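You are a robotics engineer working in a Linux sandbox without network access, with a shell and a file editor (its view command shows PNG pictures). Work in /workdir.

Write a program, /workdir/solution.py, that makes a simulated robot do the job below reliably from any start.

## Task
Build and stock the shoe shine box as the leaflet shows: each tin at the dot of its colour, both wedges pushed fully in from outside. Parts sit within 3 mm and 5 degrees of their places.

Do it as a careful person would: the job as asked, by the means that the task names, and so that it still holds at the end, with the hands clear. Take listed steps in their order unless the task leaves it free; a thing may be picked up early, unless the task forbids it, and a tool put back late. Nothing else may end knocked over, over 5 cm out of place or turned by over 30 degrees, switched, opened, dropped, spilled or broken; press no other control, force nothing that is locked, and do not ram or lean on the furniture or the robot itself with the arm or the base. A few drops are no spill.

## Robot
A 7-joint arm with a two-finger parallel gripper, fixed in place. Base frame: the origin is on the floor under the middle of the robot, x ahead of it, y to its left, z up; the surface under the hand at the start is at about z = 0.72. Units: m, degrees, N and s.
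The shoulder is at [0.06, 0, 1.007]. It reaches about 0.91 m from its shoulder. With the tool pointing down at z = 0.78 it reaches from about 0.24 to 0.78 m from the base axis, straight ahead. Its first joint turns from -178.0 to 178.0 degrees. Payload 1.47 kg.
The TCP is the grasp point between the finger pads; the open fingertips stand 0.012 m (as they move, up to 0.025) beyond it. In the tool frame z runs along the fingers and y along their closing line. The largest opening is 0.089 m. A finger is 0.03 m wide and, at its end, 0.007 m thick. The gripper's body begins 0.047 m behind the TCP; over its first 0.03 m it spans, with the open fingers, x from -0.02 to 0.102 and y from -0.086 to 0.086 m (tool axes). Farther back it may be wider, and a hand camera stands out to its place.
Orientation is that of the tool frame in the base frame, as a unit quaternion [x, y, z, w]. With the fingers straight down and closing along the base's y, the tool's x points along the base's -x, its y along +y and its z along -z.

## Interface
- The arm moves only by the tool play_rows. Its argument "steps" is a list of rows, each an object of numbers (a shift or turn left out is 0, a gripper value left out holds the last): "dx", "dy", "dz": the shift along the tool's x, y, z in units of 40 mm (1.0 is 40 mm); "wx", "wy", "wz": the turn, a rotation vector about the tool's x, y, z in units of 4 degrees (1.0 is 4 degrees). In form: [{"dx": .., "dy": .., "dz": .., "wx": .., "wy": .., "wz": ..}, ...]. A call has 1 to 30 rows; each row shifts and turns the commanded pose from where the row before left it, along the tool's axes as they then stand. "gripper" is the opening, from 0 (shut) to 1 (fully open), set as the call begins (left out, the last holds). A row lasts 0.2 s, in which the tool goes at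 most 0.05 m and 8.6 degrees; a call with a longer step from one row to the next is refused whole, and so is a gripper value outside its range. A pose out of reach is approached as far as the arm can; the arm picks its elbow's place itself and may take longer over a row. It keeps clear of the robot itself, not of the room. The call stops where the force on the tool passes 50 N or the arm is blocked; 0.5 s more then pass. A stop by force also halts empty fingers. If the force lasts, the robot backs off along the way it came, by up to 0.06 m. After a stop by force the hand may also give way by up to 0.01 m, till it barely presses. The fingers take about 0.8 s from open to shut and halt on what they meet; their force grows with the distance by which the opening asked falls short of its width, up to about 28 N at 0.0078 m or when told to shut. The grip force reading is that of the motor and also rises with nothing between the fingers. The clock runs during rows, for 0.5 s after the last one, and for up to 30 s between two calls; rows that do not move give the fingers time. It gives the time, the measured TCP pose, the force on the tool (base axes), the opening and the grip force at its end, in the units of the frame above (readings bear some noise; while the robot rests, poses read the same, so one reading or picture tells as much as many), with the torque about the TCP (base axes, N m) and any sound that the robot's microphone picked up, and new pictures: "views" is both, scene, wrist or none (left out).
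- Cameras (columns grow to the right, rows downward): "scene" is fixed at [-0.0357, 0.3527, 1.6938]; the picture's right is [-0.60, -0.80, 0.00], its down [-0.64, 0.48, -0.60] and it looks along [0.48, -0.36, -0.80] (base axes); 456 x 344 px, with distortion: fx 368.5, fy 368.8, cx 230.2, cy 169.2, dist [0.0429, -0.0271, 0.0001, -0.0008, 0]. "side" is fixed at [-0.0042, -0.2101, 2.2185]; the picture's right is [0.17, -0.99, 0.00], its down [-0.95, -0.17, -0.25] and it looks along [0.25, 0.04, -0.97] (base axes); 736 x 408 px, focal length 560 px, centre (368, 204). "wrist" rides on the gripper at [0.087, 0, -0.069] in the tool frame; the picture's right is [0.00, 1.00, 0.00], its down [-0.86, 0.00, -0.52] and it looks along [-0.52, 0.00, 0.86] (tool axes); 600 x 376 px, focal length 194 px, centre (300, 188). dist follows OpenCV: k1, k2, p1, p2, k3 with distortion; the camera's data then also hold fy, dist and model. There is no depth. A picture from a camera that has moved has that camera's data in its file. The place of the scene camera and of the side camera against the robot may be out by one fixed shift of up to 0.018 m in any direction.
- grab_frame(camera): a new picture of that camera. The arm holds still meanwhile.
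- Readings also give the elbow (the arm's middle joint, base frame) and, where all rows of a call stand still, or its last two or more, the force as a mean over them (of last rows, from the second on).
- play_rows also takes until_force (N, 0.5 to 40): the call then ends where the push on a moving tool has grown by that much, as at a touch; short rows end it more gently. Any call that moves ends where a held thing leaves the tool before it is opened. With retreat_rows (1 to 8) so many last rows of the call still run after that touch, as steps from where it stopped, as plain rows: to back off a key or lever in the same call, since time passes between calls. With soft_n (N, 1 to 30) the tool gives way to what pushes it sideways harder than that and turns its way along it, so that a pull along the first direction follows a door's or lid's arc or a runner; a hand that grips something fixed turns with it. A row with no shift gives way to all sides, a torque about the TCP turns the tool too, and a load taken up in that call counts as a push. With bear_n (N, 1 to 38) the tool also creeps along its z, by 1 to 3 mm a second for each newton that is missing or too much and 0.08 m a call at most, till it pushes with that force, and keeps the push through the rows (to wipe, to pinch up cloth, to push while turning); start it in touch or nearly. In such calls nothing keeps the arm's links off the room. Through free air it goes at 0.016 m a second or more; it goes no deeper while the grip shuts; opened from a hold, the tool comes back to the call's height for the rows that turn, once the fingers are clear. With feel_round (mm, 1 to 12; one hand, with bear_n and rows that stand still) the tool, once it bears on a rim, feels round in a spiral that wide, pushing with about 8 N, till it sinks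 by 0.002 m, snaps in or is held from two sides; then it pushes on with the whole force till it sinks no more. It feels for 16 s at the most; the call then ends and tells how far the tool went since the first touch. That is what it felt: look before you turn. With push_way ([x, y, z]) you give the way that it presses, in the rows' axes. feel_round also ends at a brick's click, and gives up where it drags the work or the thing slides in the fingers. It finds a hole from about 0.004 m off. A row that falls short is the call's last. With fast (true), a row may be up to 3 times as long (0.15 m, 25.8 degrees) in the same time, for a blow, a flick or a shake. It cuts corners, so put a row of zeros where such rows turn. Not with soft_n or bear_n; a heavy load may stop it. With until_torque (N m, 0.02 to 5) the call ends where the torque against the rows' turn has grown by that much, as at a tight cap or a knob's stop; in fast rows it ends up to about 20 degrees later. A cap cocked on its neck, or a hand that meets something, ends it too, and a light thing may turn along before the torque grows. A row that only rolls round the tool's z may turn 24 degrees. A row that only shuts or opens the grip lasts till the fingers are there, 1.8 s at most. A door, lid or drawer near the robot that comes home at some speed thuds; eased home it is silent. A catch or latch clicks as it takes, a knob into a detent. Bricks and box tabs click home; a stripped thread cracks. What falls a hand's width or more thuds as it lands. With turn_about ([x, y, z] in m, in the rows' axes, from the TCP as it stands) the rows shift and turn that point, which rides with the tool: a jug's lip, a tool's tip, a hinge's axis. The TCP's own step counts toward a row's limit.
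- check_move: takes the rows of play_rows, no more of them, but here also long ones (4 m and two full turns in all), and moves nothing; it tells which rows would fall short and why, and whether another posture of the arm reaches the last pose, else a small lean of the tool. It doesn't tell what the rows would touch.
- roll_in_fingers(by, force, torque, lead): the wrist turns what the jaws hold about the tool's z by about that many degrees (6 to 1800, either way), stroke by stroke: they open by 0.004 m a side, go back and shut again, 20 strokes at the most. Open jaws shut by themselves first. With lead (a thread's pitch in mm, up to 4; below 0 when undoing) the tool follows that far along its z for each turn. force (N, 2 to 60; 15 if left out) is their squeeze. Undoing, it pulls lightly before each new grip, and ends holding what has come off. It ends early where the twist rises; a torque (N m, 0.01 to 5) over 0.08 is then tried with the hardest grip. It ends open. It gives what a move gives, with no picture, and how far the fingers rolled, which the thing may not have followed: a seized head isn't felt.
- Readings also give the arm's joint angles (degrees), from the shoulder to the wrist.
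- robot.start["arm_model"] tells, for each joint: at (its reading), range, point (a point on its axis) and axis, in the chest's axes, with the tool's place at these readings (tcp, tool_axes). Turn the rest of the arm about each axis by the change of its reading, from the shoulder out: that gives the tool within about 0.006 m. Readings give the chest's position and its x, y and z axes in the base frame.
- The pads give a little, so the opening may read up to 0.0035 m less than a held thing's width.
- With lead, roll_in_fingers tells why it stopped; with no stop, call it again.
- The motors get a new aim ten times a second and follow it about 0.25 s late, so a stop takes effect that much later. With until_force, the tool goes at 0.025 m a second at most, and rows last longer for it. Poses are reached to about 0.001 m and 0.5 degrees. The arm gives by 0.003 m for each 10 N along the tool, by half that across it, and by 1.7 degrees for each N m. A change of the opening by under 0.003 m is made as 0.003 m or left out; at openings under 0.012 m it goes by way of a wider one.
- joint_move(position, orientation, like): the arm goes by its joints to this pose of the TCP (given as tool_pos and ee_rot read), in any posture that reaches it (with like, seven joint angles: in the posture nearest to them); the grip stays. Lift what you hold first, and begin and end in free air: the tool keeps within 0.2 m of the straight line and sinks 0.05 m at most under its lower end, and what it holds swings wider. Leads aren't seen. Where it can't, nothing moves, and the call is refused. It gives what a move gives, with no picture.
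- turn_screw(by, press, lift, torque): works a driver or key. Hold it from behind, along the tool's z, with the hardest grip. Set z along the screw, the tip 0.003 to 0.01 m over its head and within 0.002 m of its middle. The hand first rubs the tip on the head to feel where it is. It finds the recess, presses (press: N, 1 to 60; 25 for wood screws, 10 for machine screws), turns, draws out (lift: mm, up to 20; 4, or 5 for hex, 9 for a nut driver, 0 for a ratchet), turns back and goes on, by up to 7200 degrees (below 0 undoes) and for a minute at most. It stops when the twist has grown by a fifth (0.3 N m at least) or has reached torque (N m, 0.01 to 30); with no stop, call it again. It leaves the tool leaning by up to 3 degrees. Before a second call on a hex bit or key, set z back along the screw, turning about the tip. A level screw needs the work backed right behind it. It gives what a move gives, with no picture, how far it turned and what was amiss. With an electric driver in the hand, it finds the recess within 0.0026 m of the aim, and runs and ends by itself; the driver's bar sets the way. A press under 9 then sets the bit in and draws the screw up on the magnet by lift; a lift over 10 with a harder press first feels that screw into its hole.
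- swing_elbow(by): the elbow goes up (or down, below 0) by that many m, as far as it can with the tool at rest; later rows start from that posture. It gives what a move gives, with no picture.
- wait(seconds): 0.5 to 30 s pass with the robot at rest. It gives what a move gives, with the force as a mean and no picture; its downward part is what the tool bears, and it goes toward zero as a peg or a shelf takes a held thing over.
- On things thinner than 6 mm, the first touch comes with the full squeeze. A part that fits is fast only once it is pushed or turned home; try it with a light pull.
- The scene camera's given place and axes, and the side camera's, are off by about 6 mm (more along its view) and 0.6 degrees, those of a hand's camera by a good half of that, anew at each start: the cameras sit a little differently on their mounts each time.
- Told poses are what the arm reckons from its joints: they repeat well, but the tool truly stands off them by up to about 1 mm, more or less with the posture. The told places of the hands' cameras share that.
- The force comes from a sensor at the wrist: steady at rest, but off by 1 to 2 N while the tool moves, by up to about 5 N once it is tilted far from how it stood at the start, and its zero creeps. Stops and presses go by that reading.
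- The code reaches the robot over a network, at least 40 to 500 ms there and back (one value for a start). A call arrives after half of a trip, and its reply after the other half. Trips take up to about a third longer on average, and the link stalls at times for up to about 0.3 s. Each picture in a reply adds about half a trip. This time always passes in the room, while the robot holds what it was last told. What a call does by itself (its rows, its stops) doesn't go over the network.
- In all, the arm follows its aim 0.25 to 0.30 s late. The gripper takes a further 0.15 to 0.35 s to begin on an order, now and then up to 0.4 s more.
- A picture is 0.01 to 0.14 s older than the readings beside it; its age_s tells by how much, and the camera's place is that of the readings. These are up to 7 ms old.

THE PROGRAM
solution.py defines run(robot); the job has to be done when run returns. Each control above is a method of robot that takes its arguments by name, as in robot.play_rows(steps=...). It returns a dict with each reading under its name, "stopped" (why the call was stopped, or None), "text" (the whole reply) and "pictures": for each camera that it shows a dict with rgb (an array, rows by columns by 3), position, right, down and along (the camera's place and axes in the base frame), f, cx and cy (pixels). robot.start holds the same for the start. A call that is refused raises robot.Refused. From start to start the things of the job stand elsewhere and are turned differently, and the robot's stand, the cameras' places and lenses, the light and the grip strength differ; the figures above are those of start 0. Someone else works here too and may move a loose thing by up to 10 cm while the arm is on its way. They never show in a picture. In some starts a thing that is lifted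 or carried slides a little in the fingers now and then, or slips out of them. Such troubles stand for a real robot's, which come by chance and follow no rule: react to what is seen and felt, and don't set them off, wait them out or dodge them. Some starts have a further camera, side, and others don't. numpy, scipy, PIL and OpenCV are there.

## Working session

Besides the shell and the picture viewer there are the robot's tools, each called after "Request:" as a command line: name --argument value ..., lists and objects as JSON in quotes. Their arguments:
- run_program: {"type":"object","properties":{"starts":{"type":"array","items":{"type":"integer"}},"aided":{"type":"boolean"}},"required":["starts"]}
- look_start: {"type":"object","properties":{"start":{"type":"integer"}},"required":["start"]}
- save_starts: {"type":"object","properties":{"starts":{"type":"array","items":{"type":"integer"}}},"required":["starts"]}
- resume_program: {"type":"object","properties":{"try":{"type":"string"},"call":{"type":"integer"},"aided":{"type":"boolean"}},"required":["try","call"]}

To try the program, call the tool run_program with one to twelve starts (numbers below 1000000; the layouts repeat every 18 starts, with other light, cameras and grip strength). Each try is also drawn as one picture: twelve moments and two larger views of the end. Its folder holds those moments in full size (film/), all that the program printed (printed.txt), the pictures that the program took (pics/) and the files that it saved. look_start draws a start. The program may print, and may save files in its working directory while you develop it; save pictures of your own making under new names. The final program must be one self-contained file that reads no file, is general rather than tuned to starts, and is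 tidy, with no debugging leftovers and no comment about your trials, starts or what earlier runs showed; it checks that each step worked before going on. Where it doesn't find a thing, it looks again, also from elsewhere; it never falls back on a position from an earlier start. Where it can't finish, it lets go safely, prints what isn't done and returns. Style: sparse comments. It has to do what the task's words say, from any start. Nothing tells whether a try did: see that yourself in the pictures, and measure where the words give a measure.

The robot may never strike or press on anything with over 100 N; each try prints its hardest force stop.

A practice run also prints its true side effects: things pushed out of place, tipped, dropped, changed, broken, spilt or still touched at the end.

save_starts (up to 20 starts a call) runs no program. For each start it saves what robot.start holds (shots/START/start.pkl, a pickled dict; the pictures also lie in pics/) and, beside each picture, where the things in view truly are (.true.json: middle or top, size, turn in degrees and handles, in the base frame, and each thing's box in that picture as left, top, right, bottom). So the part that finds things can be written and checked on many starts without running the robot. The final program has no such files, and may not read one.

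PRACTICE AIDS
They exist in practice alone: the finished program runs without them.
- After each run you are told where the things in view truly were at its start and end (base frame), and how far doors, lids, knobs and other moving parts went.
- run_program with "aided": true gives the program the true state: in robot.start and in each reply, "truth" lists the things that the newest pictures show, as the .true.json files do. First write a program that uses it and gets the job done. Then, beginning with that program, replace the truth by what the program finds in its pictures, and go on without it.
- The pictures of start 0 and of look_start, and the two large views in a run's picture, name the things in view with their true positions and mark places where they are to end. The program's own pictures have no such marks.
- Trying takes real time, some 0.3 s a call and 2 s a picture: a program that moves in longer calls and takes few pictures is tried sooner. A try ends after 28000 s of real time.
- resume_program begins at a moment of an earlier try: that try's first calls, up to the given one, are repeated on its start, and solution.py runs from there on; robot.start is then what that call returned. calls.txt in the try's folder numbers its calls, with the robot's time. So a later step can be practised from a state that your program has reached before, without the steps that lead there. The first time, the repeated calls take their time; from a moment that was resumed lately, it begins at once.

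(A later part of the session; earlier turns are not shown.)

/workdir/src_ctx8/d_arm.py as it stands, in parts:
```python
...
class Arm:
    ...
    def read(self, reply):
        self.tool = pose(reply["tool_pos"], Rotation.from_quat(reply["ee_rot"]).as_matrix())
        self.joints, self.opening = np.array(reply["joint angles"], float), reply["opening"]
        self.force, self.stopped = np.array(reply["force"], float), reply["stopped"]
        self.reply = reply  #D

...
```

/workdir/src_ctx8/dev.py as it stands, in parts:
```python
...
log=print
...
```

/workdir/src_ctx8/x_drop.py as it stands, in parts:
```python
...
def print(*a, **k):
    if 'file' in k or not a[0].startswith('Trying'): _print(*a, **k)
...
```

```bash
cd /workdir; grep -n "footrest" runs/021_start123/log.txt | head -5; awk '/plan footrest/{f=1} f{print; n++} n>175{exit}' runs/021_start123/log.txt | cut -c1-150 | awk '/peck/{p++; if(p>5){if(p%8)next}} !/peck/{p=0} {print}'; grep -n "FOOTREST" -A5 src/b_shapes.py
```

```text
232:plan footrest [0, 1] 3.37 effort 0 2
233:take footrest grip (-36.0 0.0 29.8 0.0 180.0 0.0) tilt 0 t 919.0
285:TROUBLE the footrest does not go in 1129.3 655 None [-0.6  0.3 -0.8]
291:plan footrest [0, 1] 3.37 effort 0 2
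292:take footrest grip (-36.0 0.0 29.8 0.0 180.0 0.0) tilt 0 t 1151.3
plan footrest [0, 1] 3.37 effort 0 2
take footrest grip (-36.0 0.0 29.8 0.0 180.0 0.0) tilt 0 t 919.0
  confirm 0.71 (0.3 0.7 0.1 0.3 -0.2 0.5)
  confirm 0.66 (0.2 0.1 -0.0 0.3 -0.0 0.2)
  gauge [0.61 0.58 0.48 0.46 0.4 ] (-0.4 0.2 -0.5 -0.0 0.3 0.0) 
  anchor 0.92 (-0.0 -0.1 -0.0 -0.0 0.0 0.0)
  gauge [0.57 0.6  0.47 0.46 0.33] (-0.0 0.1 -0.0 -0.0 0.1 0.0) 
  anchor 0.91 (-0.0 0.2 -0.0 0.0 0.0 0.0)
  peck [ 0.34  0.3  11.05] 
  peck [ 0.44  1.   11.25] 
  peck [ 0.24 -0.1  11.15] 
  peck [ 1.14 -0.2  11.05] 
  peck [-0.96  1.4  11.05] 
  peck [-0.76  0.4  11.05] 
  peck [-1.46 -0.8  10.95] 
  recentre (-0.0 -0.2 1.5 -0.2 0.1 -0.2)
  peck [ 2.24  2.   10.95] 
  gauge [0.56 0.6  0.53 0.43 0.41 0.54 0.52] (0.0 0.0 0.0 -0.0 -0.1 0.0) 
  anchor 0.86 (-0.0 -0.1 -0.2 -0.0 0.0 -0.0)
  peck [ 0.78  0.38 11.31] 
  peck [ 0.58  0.58 11.11] 
  peck [ 0.48 -0.12 11.41] 
  peck [ 2.18 -0.22 11.31] 
  peck [-0.72  1.48 11.21] 
  recentre (-0.8 0.6 -0.4 0.5 -0.1 0.3)
  peck [ 0.48 -1.12 11.41] 
  peck [ 0.38  1.68 11.41] 
  peck [-1.72  0.58 11.41] 
  peck [ 1.38 -0.92 11.31] 
  peck [-1.42  2.68 11.51] 
  peck [-2.62  1.58 11.31] 
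  recentre (0.8 -0.5 0.6 -0.3 0.0 -0.2)
  peck [-2.02  2.88 11.31] 
  peck [ 1.58 -2.72 11.31] 
  peck [ 1.58  1.48 11.21] 
TROUBLE the footrest does not go in 1129.3 655 None [-0.6  0.3 -0.8]
  gauge [0.55 0.57 0.52 0.43 0.4  0.49 0.52] (0.4 -0.0 -0.2 -0.0 0.0 0.0) 
  put down (-0.2 0.6 0.7 0.1 0.1 0.3)
  lies 0.71 (-0.0 -0.5 0.4 -0.2 0.0 -0.5)
state 668 1151.3
state 668 1151.3
plan footrest [0, 1] 3.37 effort 0 2
take footrest grip (-36.0 0.0 29.8 0.0 180.0 0.0) tilt 0 t 1151.3
  confirm 0.72 (0.1 0.0 -0.1 0.0 0.4 -0.0)
  confirm 0.67 (0.0 0.4 -0.0 0.1 -0.2 0.2)
  gauge [0.58 0.61 0.46 0.45 0.34] (-0.0 0.1 -0.1 -0.0 -0.2 0.0) 
  anchor 0.8 (0.0 -0.3 -0.0 -0.0 0.0 -0.0)
  gauge [0.55 0.6  0.45 0.46 0.32] (0.0 0.1 0.1 -0.0 -0.1 -0.0) 
  anchor 0.92 (-0.0 -0.2 -0.0 -0.0 0.0 -0.0)
  peck [ 0.61  0.02 11.38] 
  peck [ 0.41  0.72 11.08] 
  peck [ 0.01 -0.38 11.08] 
  peck [ 1.81 -0.38 11.18] 
  peck [-0.99  1.12 11.28] 
  peck [-0.99  0.32 11.28] 
  peck [-0.99 -0.88 11.28] 
  gauge [0.56 0.59 0.49 0.46 0.42 0.55 0.56] (-0.2 0.0 0.2 -0.0 -0.3 0.0) 
  anchor 0.83 (0.3 -0.3 -0.1 -0.0 0.0 -0.0)
  peck [ 0.24  0.07 11.04] 
  peck [ 0.24  0.67 11.04] 
  peck [ 0.24 -0.43 11.04] 
  peck [ 1.34 -0.53 11.04] 
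  peck [-0.96  1.07 11.04] 
  peck [-1.06  0.27 11.04] 
  peck [-0.96 -0.83 11.24] 
TROUBLE the footrest does not go in 1357.2 806 None [-0.6  0.4 -0.4]
  gauge [0.61 0.64 0.51 0.43 0.38 0.52 0.55] (-0.1 0.0 -0.2 0.0 0.3 -0.0) 
  put down (-0.3 0.0 0.0 -0.2 0.0 0.2)
  lies 0.72 (-1.1 -0.4 0.2 -0.1 -0.2 -0.0)
state 819 1380.0
state 819 1380.0
plan footrest [0, 1] 3.36 effort 0 2
take footrest grip (-36.0 0.0 25.8 0.0 180.0 0.0) tilt 0 t 1380.0
  confirm 0.7 (0.0 0.2 0.1 0.1 -0.1 -0.0)
  confirm 0.65 (-0.1 0.1 0.1 0.0 0.0 0.3)
  gauge [0.59 0.58 0.47 0.37 0.29] (-0.1 0.3 -0.2 -0.0 0.1 0.0) 
  anchor 0.93 (-0.0 -0.1 -0.0 -0.0 0.0 0.0)
  gauge [0.58 0.6  0.5  0.37 0.23] (0.0 0.0 -0.0 -0.0 0.0 0.0) 
  anchor 0.95 (-0.0 0.1 -0.0 0.0 0.0 -0.0)
  peck [ 0.47  0.22 11.74] 
  peck [ 0.47  1.12 11.84] 
  peck [ 0.07 -0.08 11.94] 
  peck [ 1.47  0.02 11.64] 
  peck [-0.83  1.42 11.84] 
  peck [-1.03  0.42 12.04] 
  peck [-0.83 -0.58 11.84] 
  gauge [0.57 0.6  0.52 0.34 0.35 0.55 0.56] (-0.0 0.0 0.0 0.0 -0.0 0.0) 
  anchor 0.91 (-0.0 -0.3 -0.2 -0.0 0.0 0.0)
  peck [ 0.09  0.57 12.06] 
  peck [-0.01  0.47 11.96] 
  peck [-0.21  0.17 12.06] 
  peck [ 1.59  0.17 11.86] 
  peck [-1.31  1.17 12.06] 
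  peck [-1.31  0.37 12.16] 
  peck [-1.31 -0.63 12.26] 
TROUBLE the footrest does not go in 1577.0 957 None [-0.5 -0.1 -0.2]
  gauge [0.54 0.61 0.52 0.45 0.44 0.56 0.55] (2.2 -0.2 0.1 -0.0 -0.8 -0.0) 
  put down (-0.7 -0.2 0.1 -0.1 -0.1 -0.1)
  lies 0.72 (1.4 -0.6 0.2 0.0 0.0 -0.1)
state 970 1599.6
state 970 1599.6
plan footrest [0, 1] 3.26 effort 0 2
take footrest grip (-36.0 0.0 25.8 0.0 180.0 0.0) tilt 0 t 1599.6
  confirm 0.71 (0.1 0.2 -0.0 0.1 0.3 0.1)
  confirm 0.66 (-0.1 -0.1 0.1 -0.1 0.1 0.0)
  gauge [0.57 0.59 0.52 0.45 0.37] (0.0 0.2 -0.1 -0.0 -0.3 0.0) 
51:FOOTREST = Shape([slab([(x, s * y) for x, y in half for s in (1, -1)], (0, 19.5)) for half in (HEEL, SOLE)]
52-                 + [box((-30.5, -23), (-19.5, 19.5), (19.5, 25.5))], ["walnut", "walnut", "black"],
53-                 [slab(frame_of(x, 0, 4.2, 36), [20]) for x in np.arange(8) * 9 - 6.2])
54-BOWL = Shape([lathe([(46, 0), (56, 8), (62.5, 22), (68.5, 48), (68.5, 51)])], ["blue"], [slab(ring(64), [51])], 6, 10)
55-BOWL.edge_colour[(BOWL.side_a != BOWL.side_b).any(1)] = ""
56-
--
194:FOOTREST_KIND = Kind(FOOTREST, [(AS_IS, 360, 0, 1), (turn(Y, -76), 360, 0, 0.5), (turn(Y, 184), 360, 0, 0.8),
195-                                (turn(X, 90), 360, 0, 0.8), (turn(X, -90), 360, 0, 0.8)], (0, 1),
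196-                     [((-36, 0, 12), Y, 49, 0), ((25, 0, 10), Y, 55, 3), ((25, 0, 10), Z, 20, 3)])
197-BOWL_KIND = Kind(BOWL, [(AS_IS, ROUND, 0, 1)])
198-
199-
```

View /workdir/runs/021_start123/film.png

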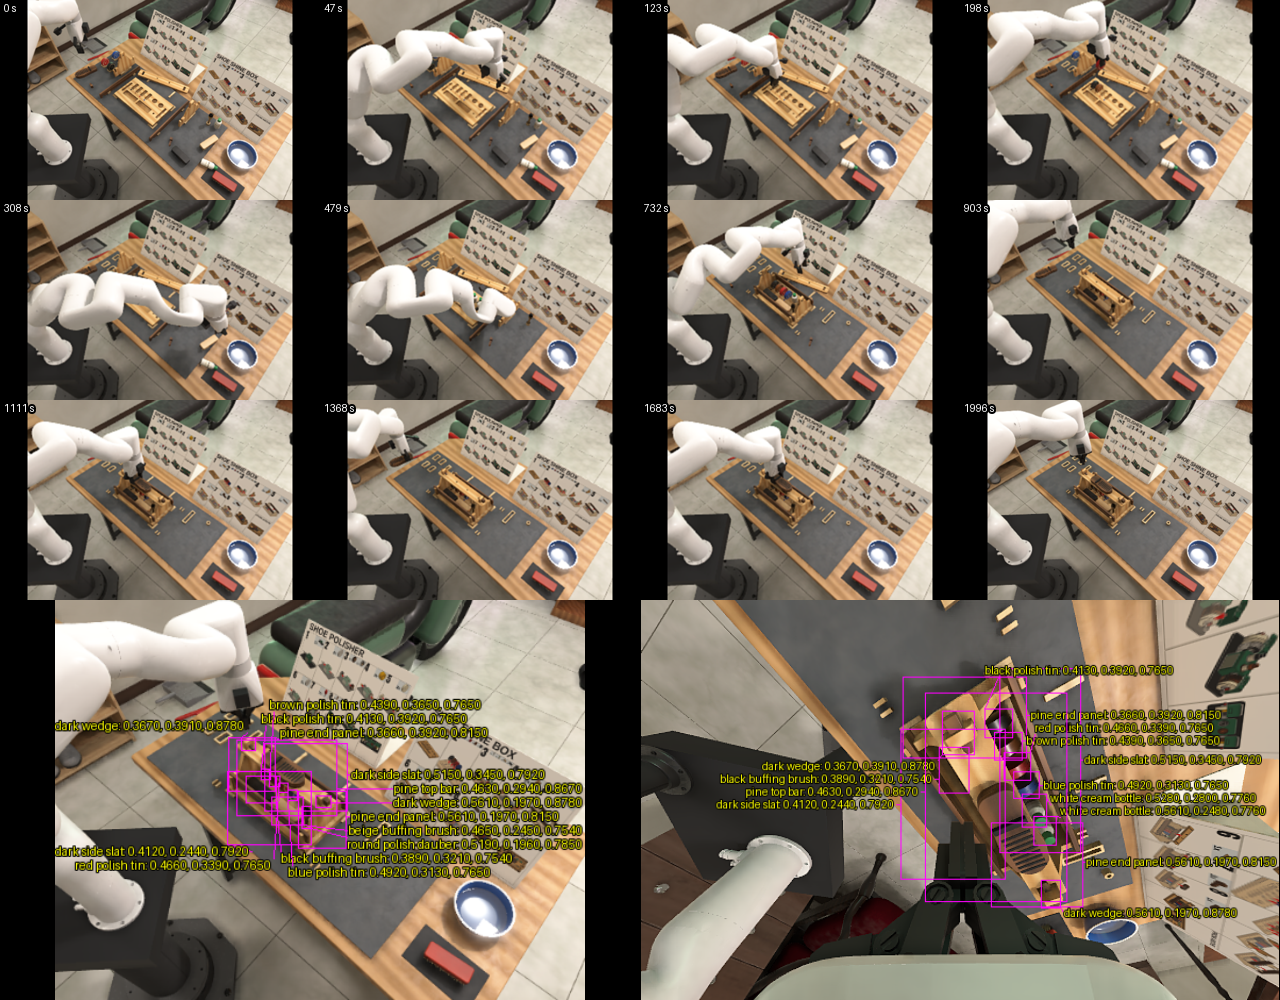

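```bash
cd /workdir; export OMP_NUM_THREADS=1 OPENBLAS_NUM_THREADS=1; tail -42 runs/021_start123/log.txt | cut -c1-150; cat > /tmp/a.py <<'E'
import glob,re,sys
for d in sorted(glob.glob('runs/01[6-9]*')+glob.glob('runs/02*')):
    try:L=open(d+'/log.txt').read().splitlines()
    except: continue
    for i,l in enumerate(L):
        if l.startswith('take '+sys.argv[1]):
            out=[];P=[]
            for m in L[i+1:]:
                if m.startswith('  confirm'):out.append(m.split()[1])
                if m.startswith('  gauge') and not P:
                    v=m[m.index('(')+1:m.index(')')].split();out.append('g%s/%s/%s%s'%(v[0],v[2],v[4],'S' if 'SLID' in m else ''))
                if m.startswith('  peck'):P.append(re.sub(r'\s+',' ',m[6:]))
                if m.startswith(('state','TROUBLE')):break
            if P:print(d[5:8],d[14:],' '.join(l.split()[-10:-4]),' '.join(out),len(P),P[0].split(']')[0][-6:],P[-1].split('push')[-1])
E
cp /tmp/a.py src/t26.py; python /tmp/a.py footrest; python src/t11.py 021_start123 footrest gauge
```

```text
  peck [ 0.13  1.2  12.36] 
  peck [ 0.03  0.1  12.46] 
  peck [ 1.43  0.   12.16] 
  peck [-0.97  1.3  12.36] 
  peck [ 1.13 -1.2  12.46] 
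  peck [ 0.93  1.5  12.46] 
  peck [-1.07  0.6  12.36] 
  peck [ 1.93 -1.1  12.26] 
  peck [-1.27  2.   12.16] 
  peck [-0.17 -1.5  12.56] 
  peck [ 2.03  0.2  12.26] 
  peck [-1.97  1.6  12.36] 
  peck [ 1.93 -1.8  12.36] 
  peck [ 0.03  2.1  12.26] 
  peck [-0.87 -0.7  12.36] 
  peck [ 3.03 -1.   12.16] 
  peck [-1.97  2.7  12.26] 
  peck [ 1.13 -2.4  12.56] 
  peck [ 1.63  1.2  12.56] 
  gauge [0.55 0.66 0.51 0.45 0.35 0.54 0.52] (0.5 -0.0 -0.0 0.0 -0.0 -0.0) 
  anchor 0.92 (-1.4 0.3 0.1 0.0 0.0 -0.0)
  peck [ 0.53  0.65 12.44] 
  peck [-0.07  0.75 12.44] 
  peck [ 0.23 -0.15 12.14] 
  peck [ 1.23  0.15 12.34] 
  peck [-0.77  1.25 12.34] 
  peck [ 1.63 -1.55  1.84]  push [ 1.63 -1.45  1.84]
  review footrest 1 0.74 (-0.6 -0.7 0.1 -0.0 0.1 -0.1) 0.78 (-1.5 -0.8 1.1 -0.1 0.5 -0.1)
state 1221 1955.7
state 1221 1955.7
  anchor 0.78 (0.8 0.0 -0.0 -0.0 -0.0 -0.0)
  review wedge 1 0.77 (-0.6 0.4 0.2 0.0 0.0 -0.0) 0.86 (-2.1 0.1 -1.4 0.3 -0.6 -0.2)
  anchor 0.81 (-0.0 -0.2 0.0 -0.1 -0.0 -0.0)
  review wedge 3 0.85 (-1.2 0.3 -0.2 -0.1 -0.0 -0.1) 0.87 (-1.3 0.2 -0.4 -0.9 -0.5 -0.3)
  shove [3.16 0.1  0.24] False [-0.92 -0.35  0.1 ]
  anchor 0.74 (-0.3 -0.0 -0.1 -0.1 0.0 0.0)
  review wedge 1 0.0 (0.0 0.0 0.0 -0.0 0.0 0.0) 0.16 (-28.4 -0.6 -0.3 0.3 -0.5 0.2)
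  anchor 0.78 (0.2 0.0 -0.0 0.1 0.0 0.0)
  review wedge 3 0.84 (-0.3 0.2 -0.1 0.0 -0.0 0.0) 0.86 (-0.3 0.3 -0.3 1.9 -0.8 0.1)
  anchor 0.28 (-0.0 0.1 0.0 -0.0 -0.0 -0.0)
  review wedge 3 0.84 (-0.4 0.0 0.6 0.0 0.0 0.0) 0.88 (-0.6 -0.1 0.9 0.0 -0.0 0.7)
time 1995.3 cpu 119
016 57 (-36.0 0.0 29.8 0.0 180.0 0.0) 0.87 0.8 g-0.3/-0.5/0.3 g0.0/-0.1/0.2 1 5 2.46  [0.12 0.35 1.96]
016 58 (-36.0 0.0 25.8 180.0 -0.0 0.0) 0.92 0.91 g-0.1/0.5/0.1 g-0.0/0.1/0.1 1 1 0.68  [0.54 0.2 0.68]
016 62 (-36.0 0.0 29.8 180.0 -0.0 0.0) 0.91 0.85 g-0.6/0.4/0.2 g0.0/0.0/-0.1 1 9 0.63  [0.43 0.19 0.63]
016 63 (-36.0 0.0 25.8 0.0 180.0 0.0) 0.84 0.77 g0.0/-0.1/-0.0 g-0.1/-0.0/0.1 1 2 1.87  [0.49 0.12 1.87]
016 66 (-36.0 0.0 29.8 0.0 180.0 0.0) 0.85 0.78 g0.1/-0.1/0.1 g0.1/-0.0/0.1 1 3 0.57  [ 0.32 -0.33 0.47]
016 69 (-36.0 0.0 29.8 0.0 180.0 0.0) 0.86 0.77 g0.5/-0.0/-0.3 g0.4/-0.2/-0.0 1  -0.04  [ 0.54 0.26 -0.04]
016 70 (-36.0 0.0 29.8 0.0 180.0 0.0) 0.87 0.81 g-0.2/-0.6/0.3 g0.1/-0.1/0.1 1 3 2.36  [0.36 0.13 2.16]
017 72 (-47.3 0.0 31.0 0.0 165.0 0.0) 0.82 0.69 g0.2/0.2/0.1 g-0.1/-0.2/0.2 1 . 0.34  [0.04 0.1 0.34]
017 73 (-36.0 0.0 25.8 0.0 180.0 0.0) 0.71 0.64 g0.2/0.7/-0.1 g0.1/0.1/-0.1 9  11.02  [ 2.82 -1.23 0.72]
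017 74 (-36.0 0.0 29.8 180.0 -0.0 0.0) 0.91 0.8 g0.0/0.0/-0.0 g0.0/-0.0/-0.0 1 8 0.36  [-0.22 0.38 0.26]
017 77 (-36.0 0.0 29.8 180.0 -0.0 0.0) 0.92 0.88 g0.2/0.3/0.0 g0.0/0.0/-0.0 1  -0.03  [ 0.36 -0.33 -0.03]
017 79 (-36.0 0.0 25.8 180.0 -0.0 0.0) 0.91 0.88 g0.2/0.3/-0.2 g0.0/0.0/0.0 1 9 0.16  [0.38 0.39 0.16]
017 82 (-36.0 0.0 25.8 180.0 -0.0 0.0) 0.93 0.89 g2.3/0.6/-2.3S g0.1/-0.4/-0.4 1 9 0.16  [0.11 0.39 0.16]
017 85 (-36.0 0.0 29.8 0.0 180.0 0.0) 0.88 0.8 g0.3/-0.0/-0.4 g-0.1/-0.4/0.2 1 8 1.08  [ 0.69 -0.02 1.08]
017 86 (-36.0 0.0 29.8 0.0 180.0 0.0) 0.88 0.81 g0.3/0.2/-0.4 g0.3/0.0/-0.2 1  -0.27  [ 0.55 -0.13 -0.47]
018 104 (-36.0 0.0 29.8 0.0 180.0 0.0) 0.88 0.8 g0.1/0.2/-0.1 g0.0/0.0/0.0 1 4 0.36  [0.08 0.24 0.26]
018 93 (-36.0 0.0 29.8 0.0 180.0 0.0) 0.85 0.78 g0.0/0.5/-0.0 g0.0/0.5/-0.2 2  10.09  [-1. 1.07 -0.21]
018 95 (-36.0 0.0 25.8 180.0 -0.0 0.0) 0.93 0.89 g-0.0/-0.0/0.1 g0.0/0.0/0.0 1 5 0.12  [ 0.78 -0.05 0.12]
018 96 (-36.0 0.0 25.8 180.0 -0.0 0.0) 0.92 0.87 g-0.5/0.1/-0.0 g0.0/-0.0/-0.0 1 6 0.08  [0.36 0.06 0.08]
018 99 (-36.0 0.0 25.8 0.0 180.0 0.0) 0.87 0.78 g-0.3/0.0/-0.2 g-0.1/0.5/-0.3 1 9 0.22  [0.1 0.49 0.12]
019 100 (-36.0 0.0 29.8 180.0 -0.0 0.0) 0.52 0.54 g-0.3/-0.5/-0.3 g0.1/-0.1/0.1 10  11.05  [ 1.75 -1.89 0.25]
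019 101 (-36.0 0.0 25.8 0.0 180.0 0.0) 0.8 0.76 g-0.3/-0.7/0.4 g-0.0/-0.1/0.1 1 7 1.75  [ 0.45 -0.27 1.55]
019 102 (-36.0 0.0 25.8 0.0 180.0 0.0) 0.83 0.78 g-0.4/-0.2/0.6 g-0.2/-0.3/0.5 1 8 1.27  [0.18 0.08 1.17]
019 105 (-36.0 0.0 29.8 0.0 180.0 0.0) 0.85 0.76 g-0.2/-0.9/0.3 g-0.2/-0.5/0.2 1 6 1.27  [ 0.4 -0.26 1.27]
019 106 (-36.0 0.0 29.8 0.0 180.0 0.0) 0.86 0.8 g0.2/-0.2/-0.4 g0.1/0.2/-0.2 1 4 0.24  [0.22 0.34 0.24]
019 107 (-36.0 0.0 29.8 180.0 -0.0 0.0) 0.91 0.82 g0.5/-0.1/-0.0 g0.0/0.0/0.1 1 9 0.51  [-0.49 0.49 0.41]
019 94 (-36.0 0.0 29.8 180.0 -0.0 0.0) 0.89 0.86 g0.0/0.1/0.0 g0.0/-0.0/0.0 1 5 0.27  [-0.36 0.45 0.27]
019 98 (-36.0 0.0 25.8 180.0 -0.0 0.0) 0.93 0.83 g-0.5/0.4/0.1 g0.0/0.1/-0.0 1  -0.37  [-0.11 0.07 -0.47]
020 108 (-34.5 0.0 33.4 0.0 150.0 0.0) 0.68 0.59 g0.2/0.0/-0.3 g-0.0/0.0/0.0 29  10.42  [ 0.48 -4.01 0.51]
020 109 (-36.0 0.0 29.8 0.0 180.0 0.0) 0.85 0.82 g-0.1/-0.2/0.3 g0.0/0.0/-0.0 1 5 0.77  [0.16 0.45 0.67]
020 110 (-36.0 0.0 29.8 180.0 -0.0 0.0) 0.89 0.81 g-0.4/0.4/0.0 g0.0/-0.0/-0.0 2  10.63  [ 0.31 -0.52 0.23]
020 111 (-36.0 0.0 29.8 0.0 180.0 0.0) 0.86 0.78 g-0.3/-0.8/0.4 g0.2/-0.1/-0.1 1 6 1.69  [0.24 0.66 1.59]
020 113 (-36.0 0.0 29.8 180.0 -0.0 0.0) 0.94 0.91 g-0.1/0.0/-0.0 g0.0/0.0/0.0 1 3 0.28  [ 0.13 -0.13 0.28]
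020 115 (-36.0 0.0 29.8 180.0 -0.0 0.0) 0.9 0.88 g-0.6/0.6/-0.0 g0.0/0.0/0.0 1 5 0.12  [0.06 0.15 0.12]
020 117 (-36.0 0.0 25.8 0.0 180.0 0.0) 0.86 0.76 g-0.0/-0.2/0.1 g-0.0/-0.1/0.1 1 4 1.04  [-0. 0.24 0.94]
020 121 (-36.0 0.0 29.8 0.0 180.0 0.0) 0.86 0.78 g-0.2/-0.5/-0.0 g-0.0/-0.2/0.1 4  10.86  [ 0.76 -1.07 0.56]
021 108 (-39.7 0.0 30.4 0.0 150.0 0.0) 0.84 0.69 g0.2/0.3/-0.3 g-0.2/0.2/-0.0 1 . 0.96  [0.15 0.1 0.76]
021 110 (-36.0 0.0 29.8 180.0 -0.0 0.0) 0.86 0.8 g-0.1/0.3/-0.0 g0.0/-0.0/-0.0 1 3 0.3   [0.47 0.3 0.3 ]
021 122 (-36.0 0.0 29.8 0.0 180.0 0.0) 0.87 0.84 g0.2/-0.3/-0.1 g0.0/-0.2/0.2 1 1 0.04  [ 0.03 0.01 -0.16]
021 123 (-36.0 0.0 29.8 0.0 180.0 0.0) 0.71 0.66 g-0.4/-0.5/0.3 g-0.0/-0.0/0.1 40  11.05  [ 1.58 1.48 11.21] 
021 123 (-36.0 0.0 29.8 0.0 180.0 0.0) 0.72 0.67 g-0.0/-0.1/-0.2 g0.0/0.1/-0.1 40  11.38  [ 1.94 1.47 11.04] 
021 123 (-36.0 0.0 25.8 0.0 180.0 0.0) 0.7 0.65 g-0.1/-0.2/0.1 g0.0/-0.0/0.0 40  11.74  [ 0.99 1.67 12.16] 
021 123 (-36.0 0.0 25.8 0.0 180.0 0.0) 0.71 0.66 g0.0/-0.1/-0.3 g0.1/0.3/-0.2 40  12.29  [ 1.28 1.81 12.11] 
021 123 (-36.0 0.0 25.8 0.0 180.0 0.0) 0.71 0.66 g-0.0/0.1/-0.2 g0.0/0.2/-0.1 26  12.26  [ 1.63 -1.45 1.84]
021 124 (-36.0 0.0 29.8 0.0 180.0 0.0) 0.82 0.74 g-0.2/-0.7/0.2 g-0.2/-0.7/0.5 1 5 0.73  [0.53 0.35 0.73]
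021 125 (-36.0 0.0 29.8 180.0 -0.0 0.0) 0.92 0.87 g-1.2/-0.3/0.2 g-0.4/0.5/-0.3 1 1 0.61  [-0.48 0.71 0.61]
021 129 (-36.0 0.0 25.8 0.0 180.0 0.0) 0.86 0.78 g0.1/-0.2/0.0 g0.1/-0.1/0.0 1 1 1.83  [0.01 0. 1.73]
021 98 (-36.0 0.0 25.8 180.0 -0.0 0.0) 0.92 0.84 g-0.2/0.1/0.1 g0.0/0.0/-0.0 1  -0.25  [ 0.04 0.05 -0.35]
```

View /workdir/v/m.png

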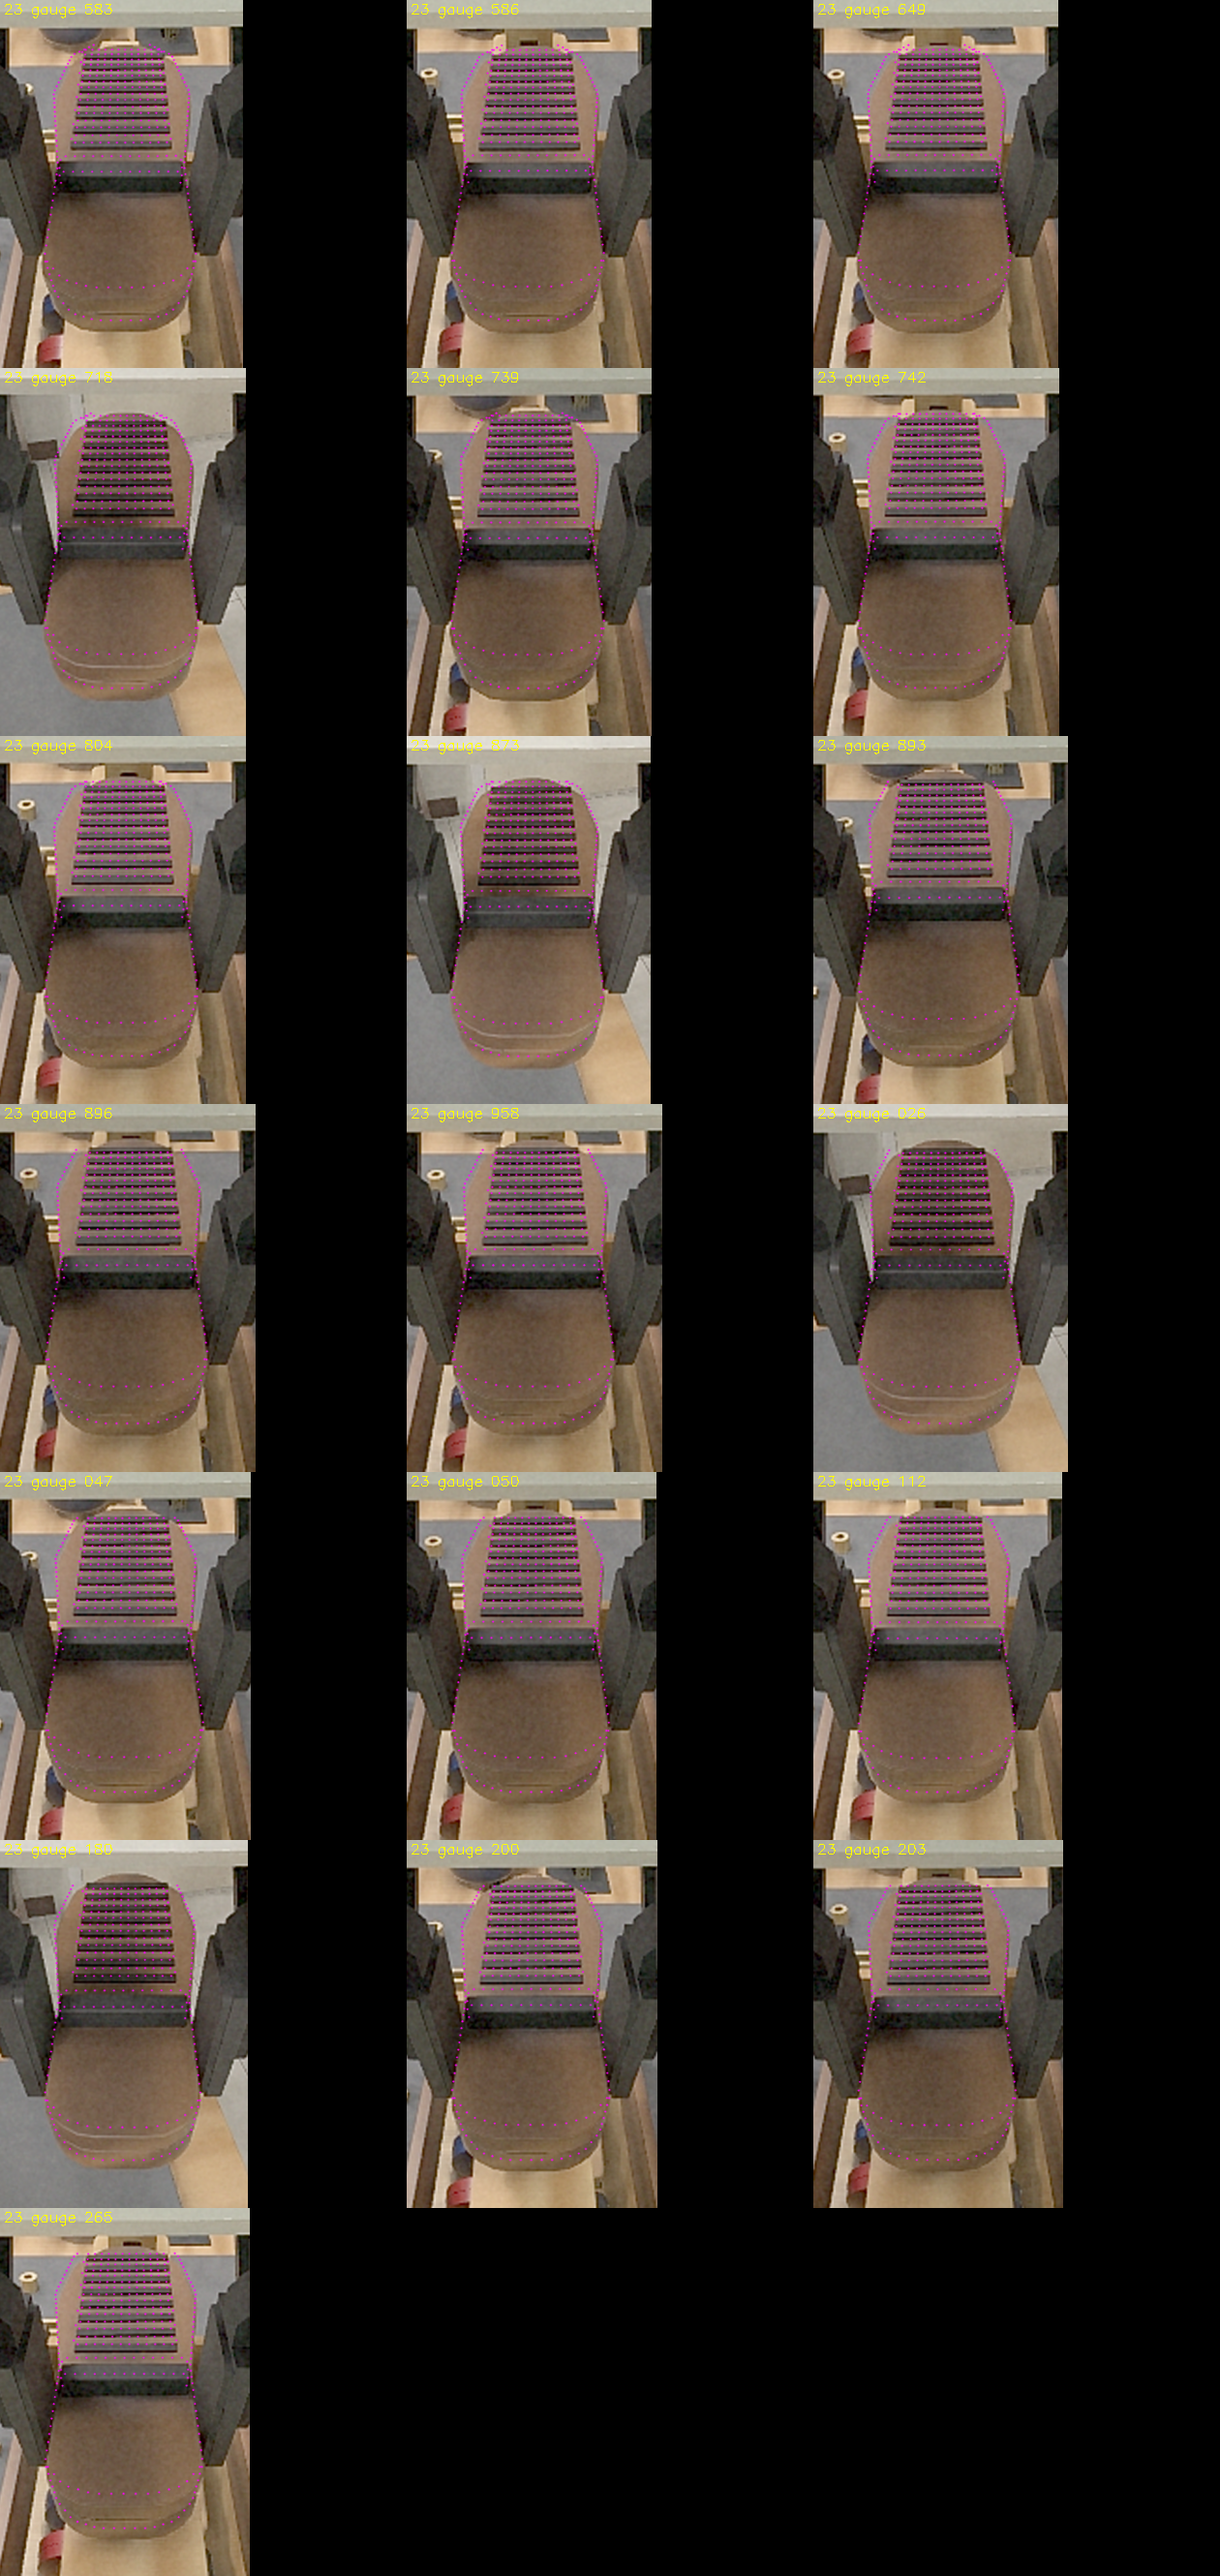

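```bash
cd /workdir; sed -n 57,280p src/f_scene.py; sed -n 46,56p src/b_shapes.py; sed -n '/^class Kind/,/^TIN_KINDS/p' src/b_shapes.py
```

```text
    def plausibility(self, part, T):
        """How well a loose part can lie so: borne by other things, and inside none but a hole or a cradle of its kind."""
        body, others = Body(part.name, part.shape, T), self.standing(part, self.plate)
        if any(np.linalg.norm(body.centre - other.centre) < 0.012 for other in others):
            return 0
        own = [c for c in self.cradles if c.shape is part.kind.cradle]
        gaps = {b: body.gap(b, 0.006) for b in others + self.supports + self.cradles + [self.plate]}
        near, points = [b for b in gaps if gaps[b] < 0.006], apply(T, part.shape.probes)
        local = apply(inv(self.plate.T), points)
        in_hole = ((local[:, None, :2] > HOLES[:, 0]) & (local[:, None, :2] < HOLES[:, 1])).all(2).any(1)
        held_up = any(gaps[b] < -0.004 for b in own) or (local[in_hole, 2] < -0.004).any()
        gaps[self.plate] = PLATE.distance(local[~in_hole]).min(initial=0)
        depth = max(-gap - 0.004 * (b in others) for b, gap in gaps.items() if b not in own)
        if held_up:
            borne = True
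        elif len(near) == 1 and near[0] not in others + self.cradles:
            borne = part.kind.odds(T)
        else:
            touching = points[np.any([b.shape.distance(apply(inv(b.T), points)) < 0.007 for b in near] + [0 * in_hole], axis=0)]
            base = np.float32((touching - body.centre)[:, :2] / MM)
            borne = len(base) and cv2.pointPolygonTest(cv2.convexHull(base), (0, 0), True) > -6
        return np.clip(1.6 - depth / 0.006, 0, 1) * (1 if borne else 0.7)

    def weigh(self, part, T, views, loose=(6, 6, 4, 5, 5, 6)):
        """Judges a guess at a loose part. It counts for less if the views show little of it."""
        others = self.hiding(part)
        views, shown = best_views(part.shape, T, views, others)
        merit, T = self.judge(part, T, views, loose) if views else (0, T)
        merit *= min(1, 0.5 + 0.22 * shown) * 0.85 ** part.misses_at(T) * bristle_fit(part.shape, T, views, others)
        return Guess(merit * (part.kind.odds(T) or 0.88) * self.plausibility(part, T), T)

    def search(self, part, scan, rests, count):
        """Guesses at the part, if it lies in one of these ways."""
        peaks = [Guess(score * 0.9 ** rank, T) for rest, period, _ in rests for rank, (score, T)
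                 in enumerate(scan.candidates(part.shape, rest, period, 6, self.standing(part)))]
        return [self.weigh(part, T, scan.views) for _, T in ranked(peaks)[:count]]

    def vary(self, part, guesses, count, views, changes):
        """Adds new fits that begin from the best guesses, changed about the part's middle."""
        middle = pose(part.shape.centre)
        return guesses + [self.weigh(part, T @ middle @ change @ inv(middle), views, (5, 5, 5, 7, 7, 7))
                          for _, T in distinct(guesses, part.shape.bounds, 0.005)[:count] for change in changes(T)]

    def guesses(self, part, scan):
        return [guess for rest in part.kind.rests for guess in self.vary(
            part, self.search(part, scan, [rest], 6), 2, scan.views, lambda T: (AS_IS, turn(T[2, :3], 180)))]

    def choose(self, part, guesses, views):
        """The best guess. A part that seems to stand nearly upright is taken to do so, unless the pictures clearly say otherwise."""
        merit, T = best = ranked([Guess(0, None)] + guesses)[0]
        if merit and angle(T[:3, 2], Z) < 25:
            middle = pose(apply(T, part.shape.centre))
            straight = middle @ turn(unit(np.cross(T[:3, 2], Z)), angle(T[:3, 2], Z)) @ inv(middle) @ T
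            other = self.weigh(part, straight, views, (4, 4, 4, 0.2, 0.2, 4))
            if other.merit > merit - 0.08:
                return Guess(max(merit, other.merit), other.T)
        return best

    def guess_near(self, part, views, place, reach):
        """The best guess around a place. If the part isn't plainly at rest, it may lean on other things."""
        def shakes(size, count):
            return lambda _: [twist(size * MM * np.repeat((1, 1.5 / part.shape.radius), 3) * rng.normal(size=6)) for _ in range(count)]

        region, rng = [(middle - reach, middle + reach) for middle in apply(inv(self.frame), place)[:2]], np.random.default_rng(0)
        found = self.guesses(part, Scan(views, self.frame, *region, self.ground))
        if self.choose(part, found, views).merit < self.PLAIN:
            pitch = np.clip(part.shape.radius / 18, 0.0025, 0.0045)
            flat = Scan(views, self.frame, *region, lambda x, y: 0 * x + TABLE.bounds[1, 2], pitch)
            found = self.vary(part, found, 3, views, shakes(5, 10)) + self.search(part, flat, part.kind.leans, 100)
            found = self.vary(part, found, 4, views, lambda _: [turn(X, a) for a in (90, 180, 270)] + [turn(Y, 180), turn(Z, 180)])
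            for size in (5, 4, 3, 5, 4, 3, 3, 2):
                found = self.vary(part, found, 4, views, shakes(size, 6))
        return self.choose(part, found, views)

    def spot_plate(self, view):
        scan = Scan([view], self.frame, (0, 0.85), (-0.7, 0.7), lambda x, y: 0 * x)
        found = [Guess(*self.judge(self.plate, T @ turn(Z, yaw), [view], (15, 15, 10, 1, 1, 4), (8, 5, 3, 2)))
                 for _, T in scan.candidates(PLATE, AS_IS, 360, 4) for yaw in (0, 180)]
        log('plate', [round(f[0], 2) for f in found])  #D
        return ranked(found + [Guess(0, None)])[0]

    def find_plate(self):
        """Finds the plate and fits the camera's mount on it. Returns the views that show it."""
        bearing = heading(outward(self.tool[:3, 3]))
        for aside in (0, 35, -35, 70, -70, 15, -15):
            self.travel(pose(SHOULDER) @ turn(Z, bearing + aside) @ shift(0.42, 0, 0.08) @ turn(Y, -15) @ DOWN)
            View.mount, view = AS_IS, self.look()
            merit, T = self.spot_plate(view)
            if merit > self.SURE:
                self.settle(T)
                views = self.look_at(T[:3, 3], 0.26, heading(self.frame[:3, 0]) + np.array([-110, -40, 40, 110]))
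                if self.fit_mount(view, views) > self.FOUND:
                    return views
        raise Trouble("the base plate was not found")

    def settle(self, T):
        """Takes T as the plate's pose, and puts the furniture around it."""
        self.plate.T = T
        self.frame = pose(T[:3, 3]) @ turn(Z, heading(T[:3, 0] * np.sign(T[:3, 0] @ outward(T[:3, 3]))))
        self.supports = [Body("support", shape, self.frame) for shape in (MAT, TABLE, CORNER_STOPS)]
        self.fixtures[1:] = self.supports + [Body("leaflets", LEAFLETS, self.frame)]

    def fit_mount(self, first, views):
        """Fits the plate, as the first view shows it, and the camera's mount together. Returns how well."""
        View.pine = pine_colour(self.plate.T, [first] + views)
        seen, fits = inv(first.T) @ self.plate.T, []
        for x, y in itertools.product((0, -0.008, 0.008), repeat=2):
            View.mount = shift(x, y)
            T, merit = fit(PLATE, first.T @ seen, views, (8, 8, 8, 0.3, 0.3, 3, 5, 5, 6, 0.4, 0.4, 0.4), reaches=(12, 8, 5, 3))
            fits.append((merit, T, View.mount))
        _, T, View.mount = max(fits, key=lambda f: f[0])
        T, merit = fit(PLATE, T, views, (5, 5, 5, 0.3, 0.3, 2, 4, 4, 4, 0.4, 0.4, 0.4), reaches=(4, 2.5, 2, 2))
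        log('mount', np.array([f[0] for f in fits]), round(merit, 2), show(T), show(View.mount))  #D
        self.settle(T)
        return merit

    def touch_plate(self, views):
        """Fixes the plate's height, and with it the mount's, by touch."""
        T = self.plate.T
        spot = pose(apply(T, (0.07, 0.015, 0))) @ turn(Z, heading(outward(T[:3, 3]))) @ DOWN @ shift(z=-finger_reach(0))
        self.grip(0)
        self.travel(self.over(spot))
        above = self.aim
        self.slide(shift(z=0.03) @ spot)
        touched = not self.slide(shift(z=-0.018) @ spot, 0.003, until_force=3)
        lower = spot[2, 3] - self.tool[2, 3]
        self.slide(above)
        self.grip(FULL_OPENING)
        if touched and abs(lower) < 0.017:
            View.mount = pose(lower * CAMERA[2, :3]) @ View.mount
            T, _ = fit(PLATE, shift(z=-lower) @ T, views, (5, 5, 0.01, 0.1, 0.1, 2, 4, 4, 4, 0.4, 0.4, 0.4), reaches=(4, 2.5, 2, 2))
        log('calibrated', touched, lower * 1e3, show(T), show(View.mount))  #D
        self.settle(T)

    def sweep(self, views=()):
        """Looks over the whole bench, each time from another side."""
        spots = [(0.11, 0.33), (-0.05, 0.33), (-0.05, 0.12), (0.11, 0.12), (0.11, -0.12), (-0.05, -0.12),
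                 (-0.05, -0.32), (0.11, -0.32), (0.11, -0.5), (-0.05, -0.5)]
        yaw, views = heading(self.frame[:3, 0]) + next(self.sides), list(views)
        for x, y in spots:
            views += self.look_at(apply(self.frame, (x, y, -0.02)), 0.28, [yaw])
        return Scan(views or [self.look()], self.frame, *self.REGION, self.ground)

    def identify(self, parts, scan):
        for part in parts:
            part.merit, part.T = self.choose(part, self.guesses(part, scan), scan.views)
            if part.T is not None and part.merit < self.LIKELY:
                part.lose()

    def survey(self, parts):
        """Finds the plate and these parts. Returns the colours of the dots."""
        if RESUME: return restore(self, parts)  #D
        views = self.find_plate()
        self.touch_plate(views)
        dots = self.read_dots(views)
        self.parts, self.cradles = [self.plate] + parts, [Body("cradle", BAR_RESTS, self.frame)]
        self.identify(parts, self.sweep(views))
        log('found', np.array([p.merit for p in parts]), dots)  #D
        for part in parts:
            if part.T is not None and (part.merit < self.SURE or (part.kind in BRUSH_KINDS.values() and not part.upright)):
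                part.lose()
                self.look_for(part)
        self.regain()
        self.cradles += [Body("cradle", p.kind.cradle, p.T) for p in self.standing() if p.kind.cradle and p.upright]
        return dots

    def read_dots(self, views):
        """The colours of the dots beside the tin slots."""
        seen = []
        for _, y in TIN_SLOTS:
            seen.append(colour_at(apply(self.plate.T, MM * slab(ring(2, DOT_X, y, 8), [0])), views))
        log('dots', np.array([[likeness(s, c) for c in TINS] for s in seen]))  #D
        return max(itertools.permutations(TINS), key=lambda order: sum(np.log(likeness(s, c) + 1e-6) for s, c in zip(seen, order)))

    def recheck(self, views, near, within, least):
        """Loses the loose parts around a place that these views no longer bear out."""
        for part in self.standing():
            skin = apply(part.T, part.shape.skin[::5])
            if not part.seated and np.linalg.norm((part.centre - near)[:2]) < within:
                clear = [view for view in views if view.shows(skin, self.hiding(part)).mean() > 0.8]
                if clear:
                    merit, T = self.judge(part, part.T, clear, (2, 2, 1, 1, 1, 2))
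                    if merit < 0.3: log('  recheck', part.name, round(merit, 2), show(inv(part.T) @ T))  #D
                    if merit < least or (merit > self.LIKELY and apart(T, part.T, part.shape.centre)[0] > 0.005):
                        log('recheck loses', part.name, merit)  #D
                        part.lose()

    def look_round(self, place, distance):
        below = np.r_[place[:2], self.frame[2, 3]]
        return self.look_at(below, distance, heading(self.frame[:3, 0]) + np.array([-70, 0, 70])) or [self.look()]

    def look_closer(self, part, guess, views):
        log('  lead', part.name, round(guess.merit, 2), show(inv(self.frame) @ guess.T))  #D
        place = apply(guess.T, part.shape.centre)
        return self.guess_near(part, views + self.look_round(place, 0.2), place, part.shape.radius + 0.04)

    def sightings(self, part):
        """Guesses at a lost part: around its last place, then over the whole bench."""
        if part.last_place is not None:
            views = self.look_round(part.last_place, 0.25)
            self.recheck(views, part.last_place, 0.2, 0.3)
            guess = self.guess_near(part, views, part.last_place, max(0.2, part.shape.radius + 0.1))
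            yield self.look_closer(part, guess, views) if self.GONE < guess.merit < self.PLAIN else guess
        scan = self.sweep()
        for guess in distinct(self.guesses(part, scan), part.shape.centre, 0.04)[:3]:
            yield self.look_closer(part, guess, scan.views)

    def look_for(self, part):
        best = Guess(self.LIKELY, None)
        for guess in self.sightings(part):
            best = ranked([best, guess])[0]
            if best.merit > self.FOUND:
                break
        part.merit, part.T, part.last_place = *best, None
        log('sought', part.name, round(part.merit, 2), part.T is not None and show(inv(self.frame) @ part.T))  #D

    def regain(self):
        """Looks for whatever has gone from its place, so that the hand does not run into it."""
        for part in self.parts * 2:
            if part.T is None and part.last_place is not None:
                self.look_for(part)
WEDGE = Shape([box((-20.7, -7.3), (-6.7, 6.7), (0, 19.7)),
               np.vstack([box([-7.3], (-5, 5), (0, 8.9)), box([15], (-5, 5), (0, 8.3)), box([21], (-3, 3), (0, 5))])],
              ["walnut"] * 2, spacing=2, grain=3)
HEEL = [(-70, 8), (-67.3, 16), (-60, 21.8), (-20, 21.8)]
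SOLE = [(-20, 21.8), (25, 27.8), (55, 22.5), (67.5, 10), (70, 3)]
FOOTREST = Shape([slab([(x, s * y) for x, y in half for s in (1, -1)], (0, 19.5)) for half in (HEEL, SOLE)]
                 + [box((-30.5, -23), (-19.5, 19.5), (19.5, 25.5))], ["walnut", "walnut", "black"],
                 [slab(frame_of(x, 0, 4.2, 36), [20]) for x in np.arange(8) * 9 - 6.2])
BOWL = Shape([lathe([(46, 0), (56, 8), (62.5, 22), (68.5, 48), (68.5, 51)])], ["blue"], [slab(ring(64), [51])], 6, 10)
BOWL.edge_colour[(BOWL.side_a != BOWL.side_b).any(1)] = ""

class Kind:
    """What parts of one sort have in common.

    rests: the ways it can lie, as (turn, yaw after which it looks the same, height of its support, odds).
    steady: the rests in which it may be put down. pinches: (point, closing axis, width, cost), in mm.
    spins: the turns that leave it the same. cradle: the holder that it comes in.
    perches: poses on the half-built box in which it may be put down, in the plate's frame.
    """

    def __init__(self, shape, rests, steady=(), pinches=(), spins=(0,), spin_axis=Z, cradle=None, perches=()):
        self.shape, self.pinches, self.cradle, self.perches = shape, pinches, cradle, perches
        self.rests = [(self.resting(turned, lift * MM), period, odds) for turned, period, lift, odds in rests]
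        self.steady = [self.rests[i] for i in steady]
        self.spin_axis, self.spins = spin_axis, np.array([turn(spin_axis, a) for a in spins])

    def resting(self, turned, lift):
        centre = apply(turned, self.shape.centre)
        return shift(-centre[0], -centre[1], lift - apply(turned, self.shape.corners)[:, 2].min()) @ turned

    def odds(self, T):
        """The odds of the rest that has that side up; none if there is no such rest."""
        ups = self.spins[:, :3, :3] @ T[2, :3]
        return max((odds for rest, _, odds in self.rests if (ups @ rest[2, :3]).max() > 0.965), default=0)

    def tipped(self, rest, T):
        """A pose from which the part topples into the rest, on the way to it from T."""
        up = max(self.spins[:, :3, :3] @ T[2, :3], key=lambda up: up @ rest[2, :3])
        return self.resting(rest @ turn(unit(np.cross(up, rest[2, :3])), min(22, angle(up, rest[2, :3]))), 0)

    @cached_property
    def leans(self):
        """The ways in which it can lie on or against other things, told like the rests."""
        corners, kept = self.shape.corners - self.shape.centre, []
        turns = [turn(Y, pitch) @ turn(X, roll) for pitch in range(-90, 91, 3) for roll in range(0, 360, 6)]
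        ups = np.array([T[2, :3] for T in turns])
        depths = (corners @ -ups.T).max(0)
        near = np.any([(ups @ rest[2, :3] > 0.7) & (depths < apply(rest, self.shape.centre)[2] + 0.045) for rest, *_ in self.rests], axis=0)
        for i in sorted(np.flatnonzero(near), key=lambda i: depths[i]):
            heights = corners @ (self.spins[:, :3, :3] @ ups[i]).T
            if all(np.abs(heights.T - corners @ ups[k]).max(1).min() > min(0.014, self.shape.radius / 3) for k in kept):
                kept.append(i)
        return [(self.resting(turns[i], lift * MM), 360, 1) for i in kept for lift in (4, 16, 30, 44)]

    @cached_property
    def grips(self):
        """Tool poses in the part's frame, with their widths and costs."""
        grips = []
        for point, axis, width, extra in self.pinches:
            swings = [180] if axis is self.spin_axis and len(self.spins) > 2 else range(0, 360, 15)
            for y, swing, depth, aside in itertools.product((axis, -axis), swings, (14, 9, 5, 1.5), (0, 6, -6, 12, -12)):
                z = apply(turn(axis, swing), np.roll(axis, 1))
                x = np.cross(y, z)
                tip = (point + depth * z + aside * x) * MM
                cost = extra + ((14 - depth) / 9) ** 2 + (aside / 12) ** 2
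                grips.append((pose(tip - finger_reach(width * MM) * z, np.c_[x, y, z]), width * MM, cost))
        return tuple(map(np.array, zip(*grips)))

    def clears(self, tool, width):
        """Whether the hand can come up to that pose and touch the part with its pads alone."""
        part = Body("part", self.shape, AS_IS)
        return all(Body("hand", hand_shape(width + wider), tool @ shift(z=-back)).gap(part, need) >= need
                   for wider, back, need in ((2 * MM, 0, 0.2 * MM), (PLAY, 0, 2 * MM), (PLAY, 0.015, 2 * MM), (PLAY, 0.03, 2 * MM)))

    @lru_cache(None)
    def admits(self, grip):
        return self.clears(self.grips[0][grip], self.grips[1][grip])


AS_IS, ROUND, ALL_ROUND = np.eye(4), 1, range(0, 360, 15)
PLAY, LET_GO = 0.007, 0.005
TIN_KINDS = {c: Kind(shape, [(AS_IS, 360, 0, 1), (turn(X, -90), ROUND, 0, 0.9), (turn(X, 90), ROUND, 0, 0.9)], (1, 2, 0),
```

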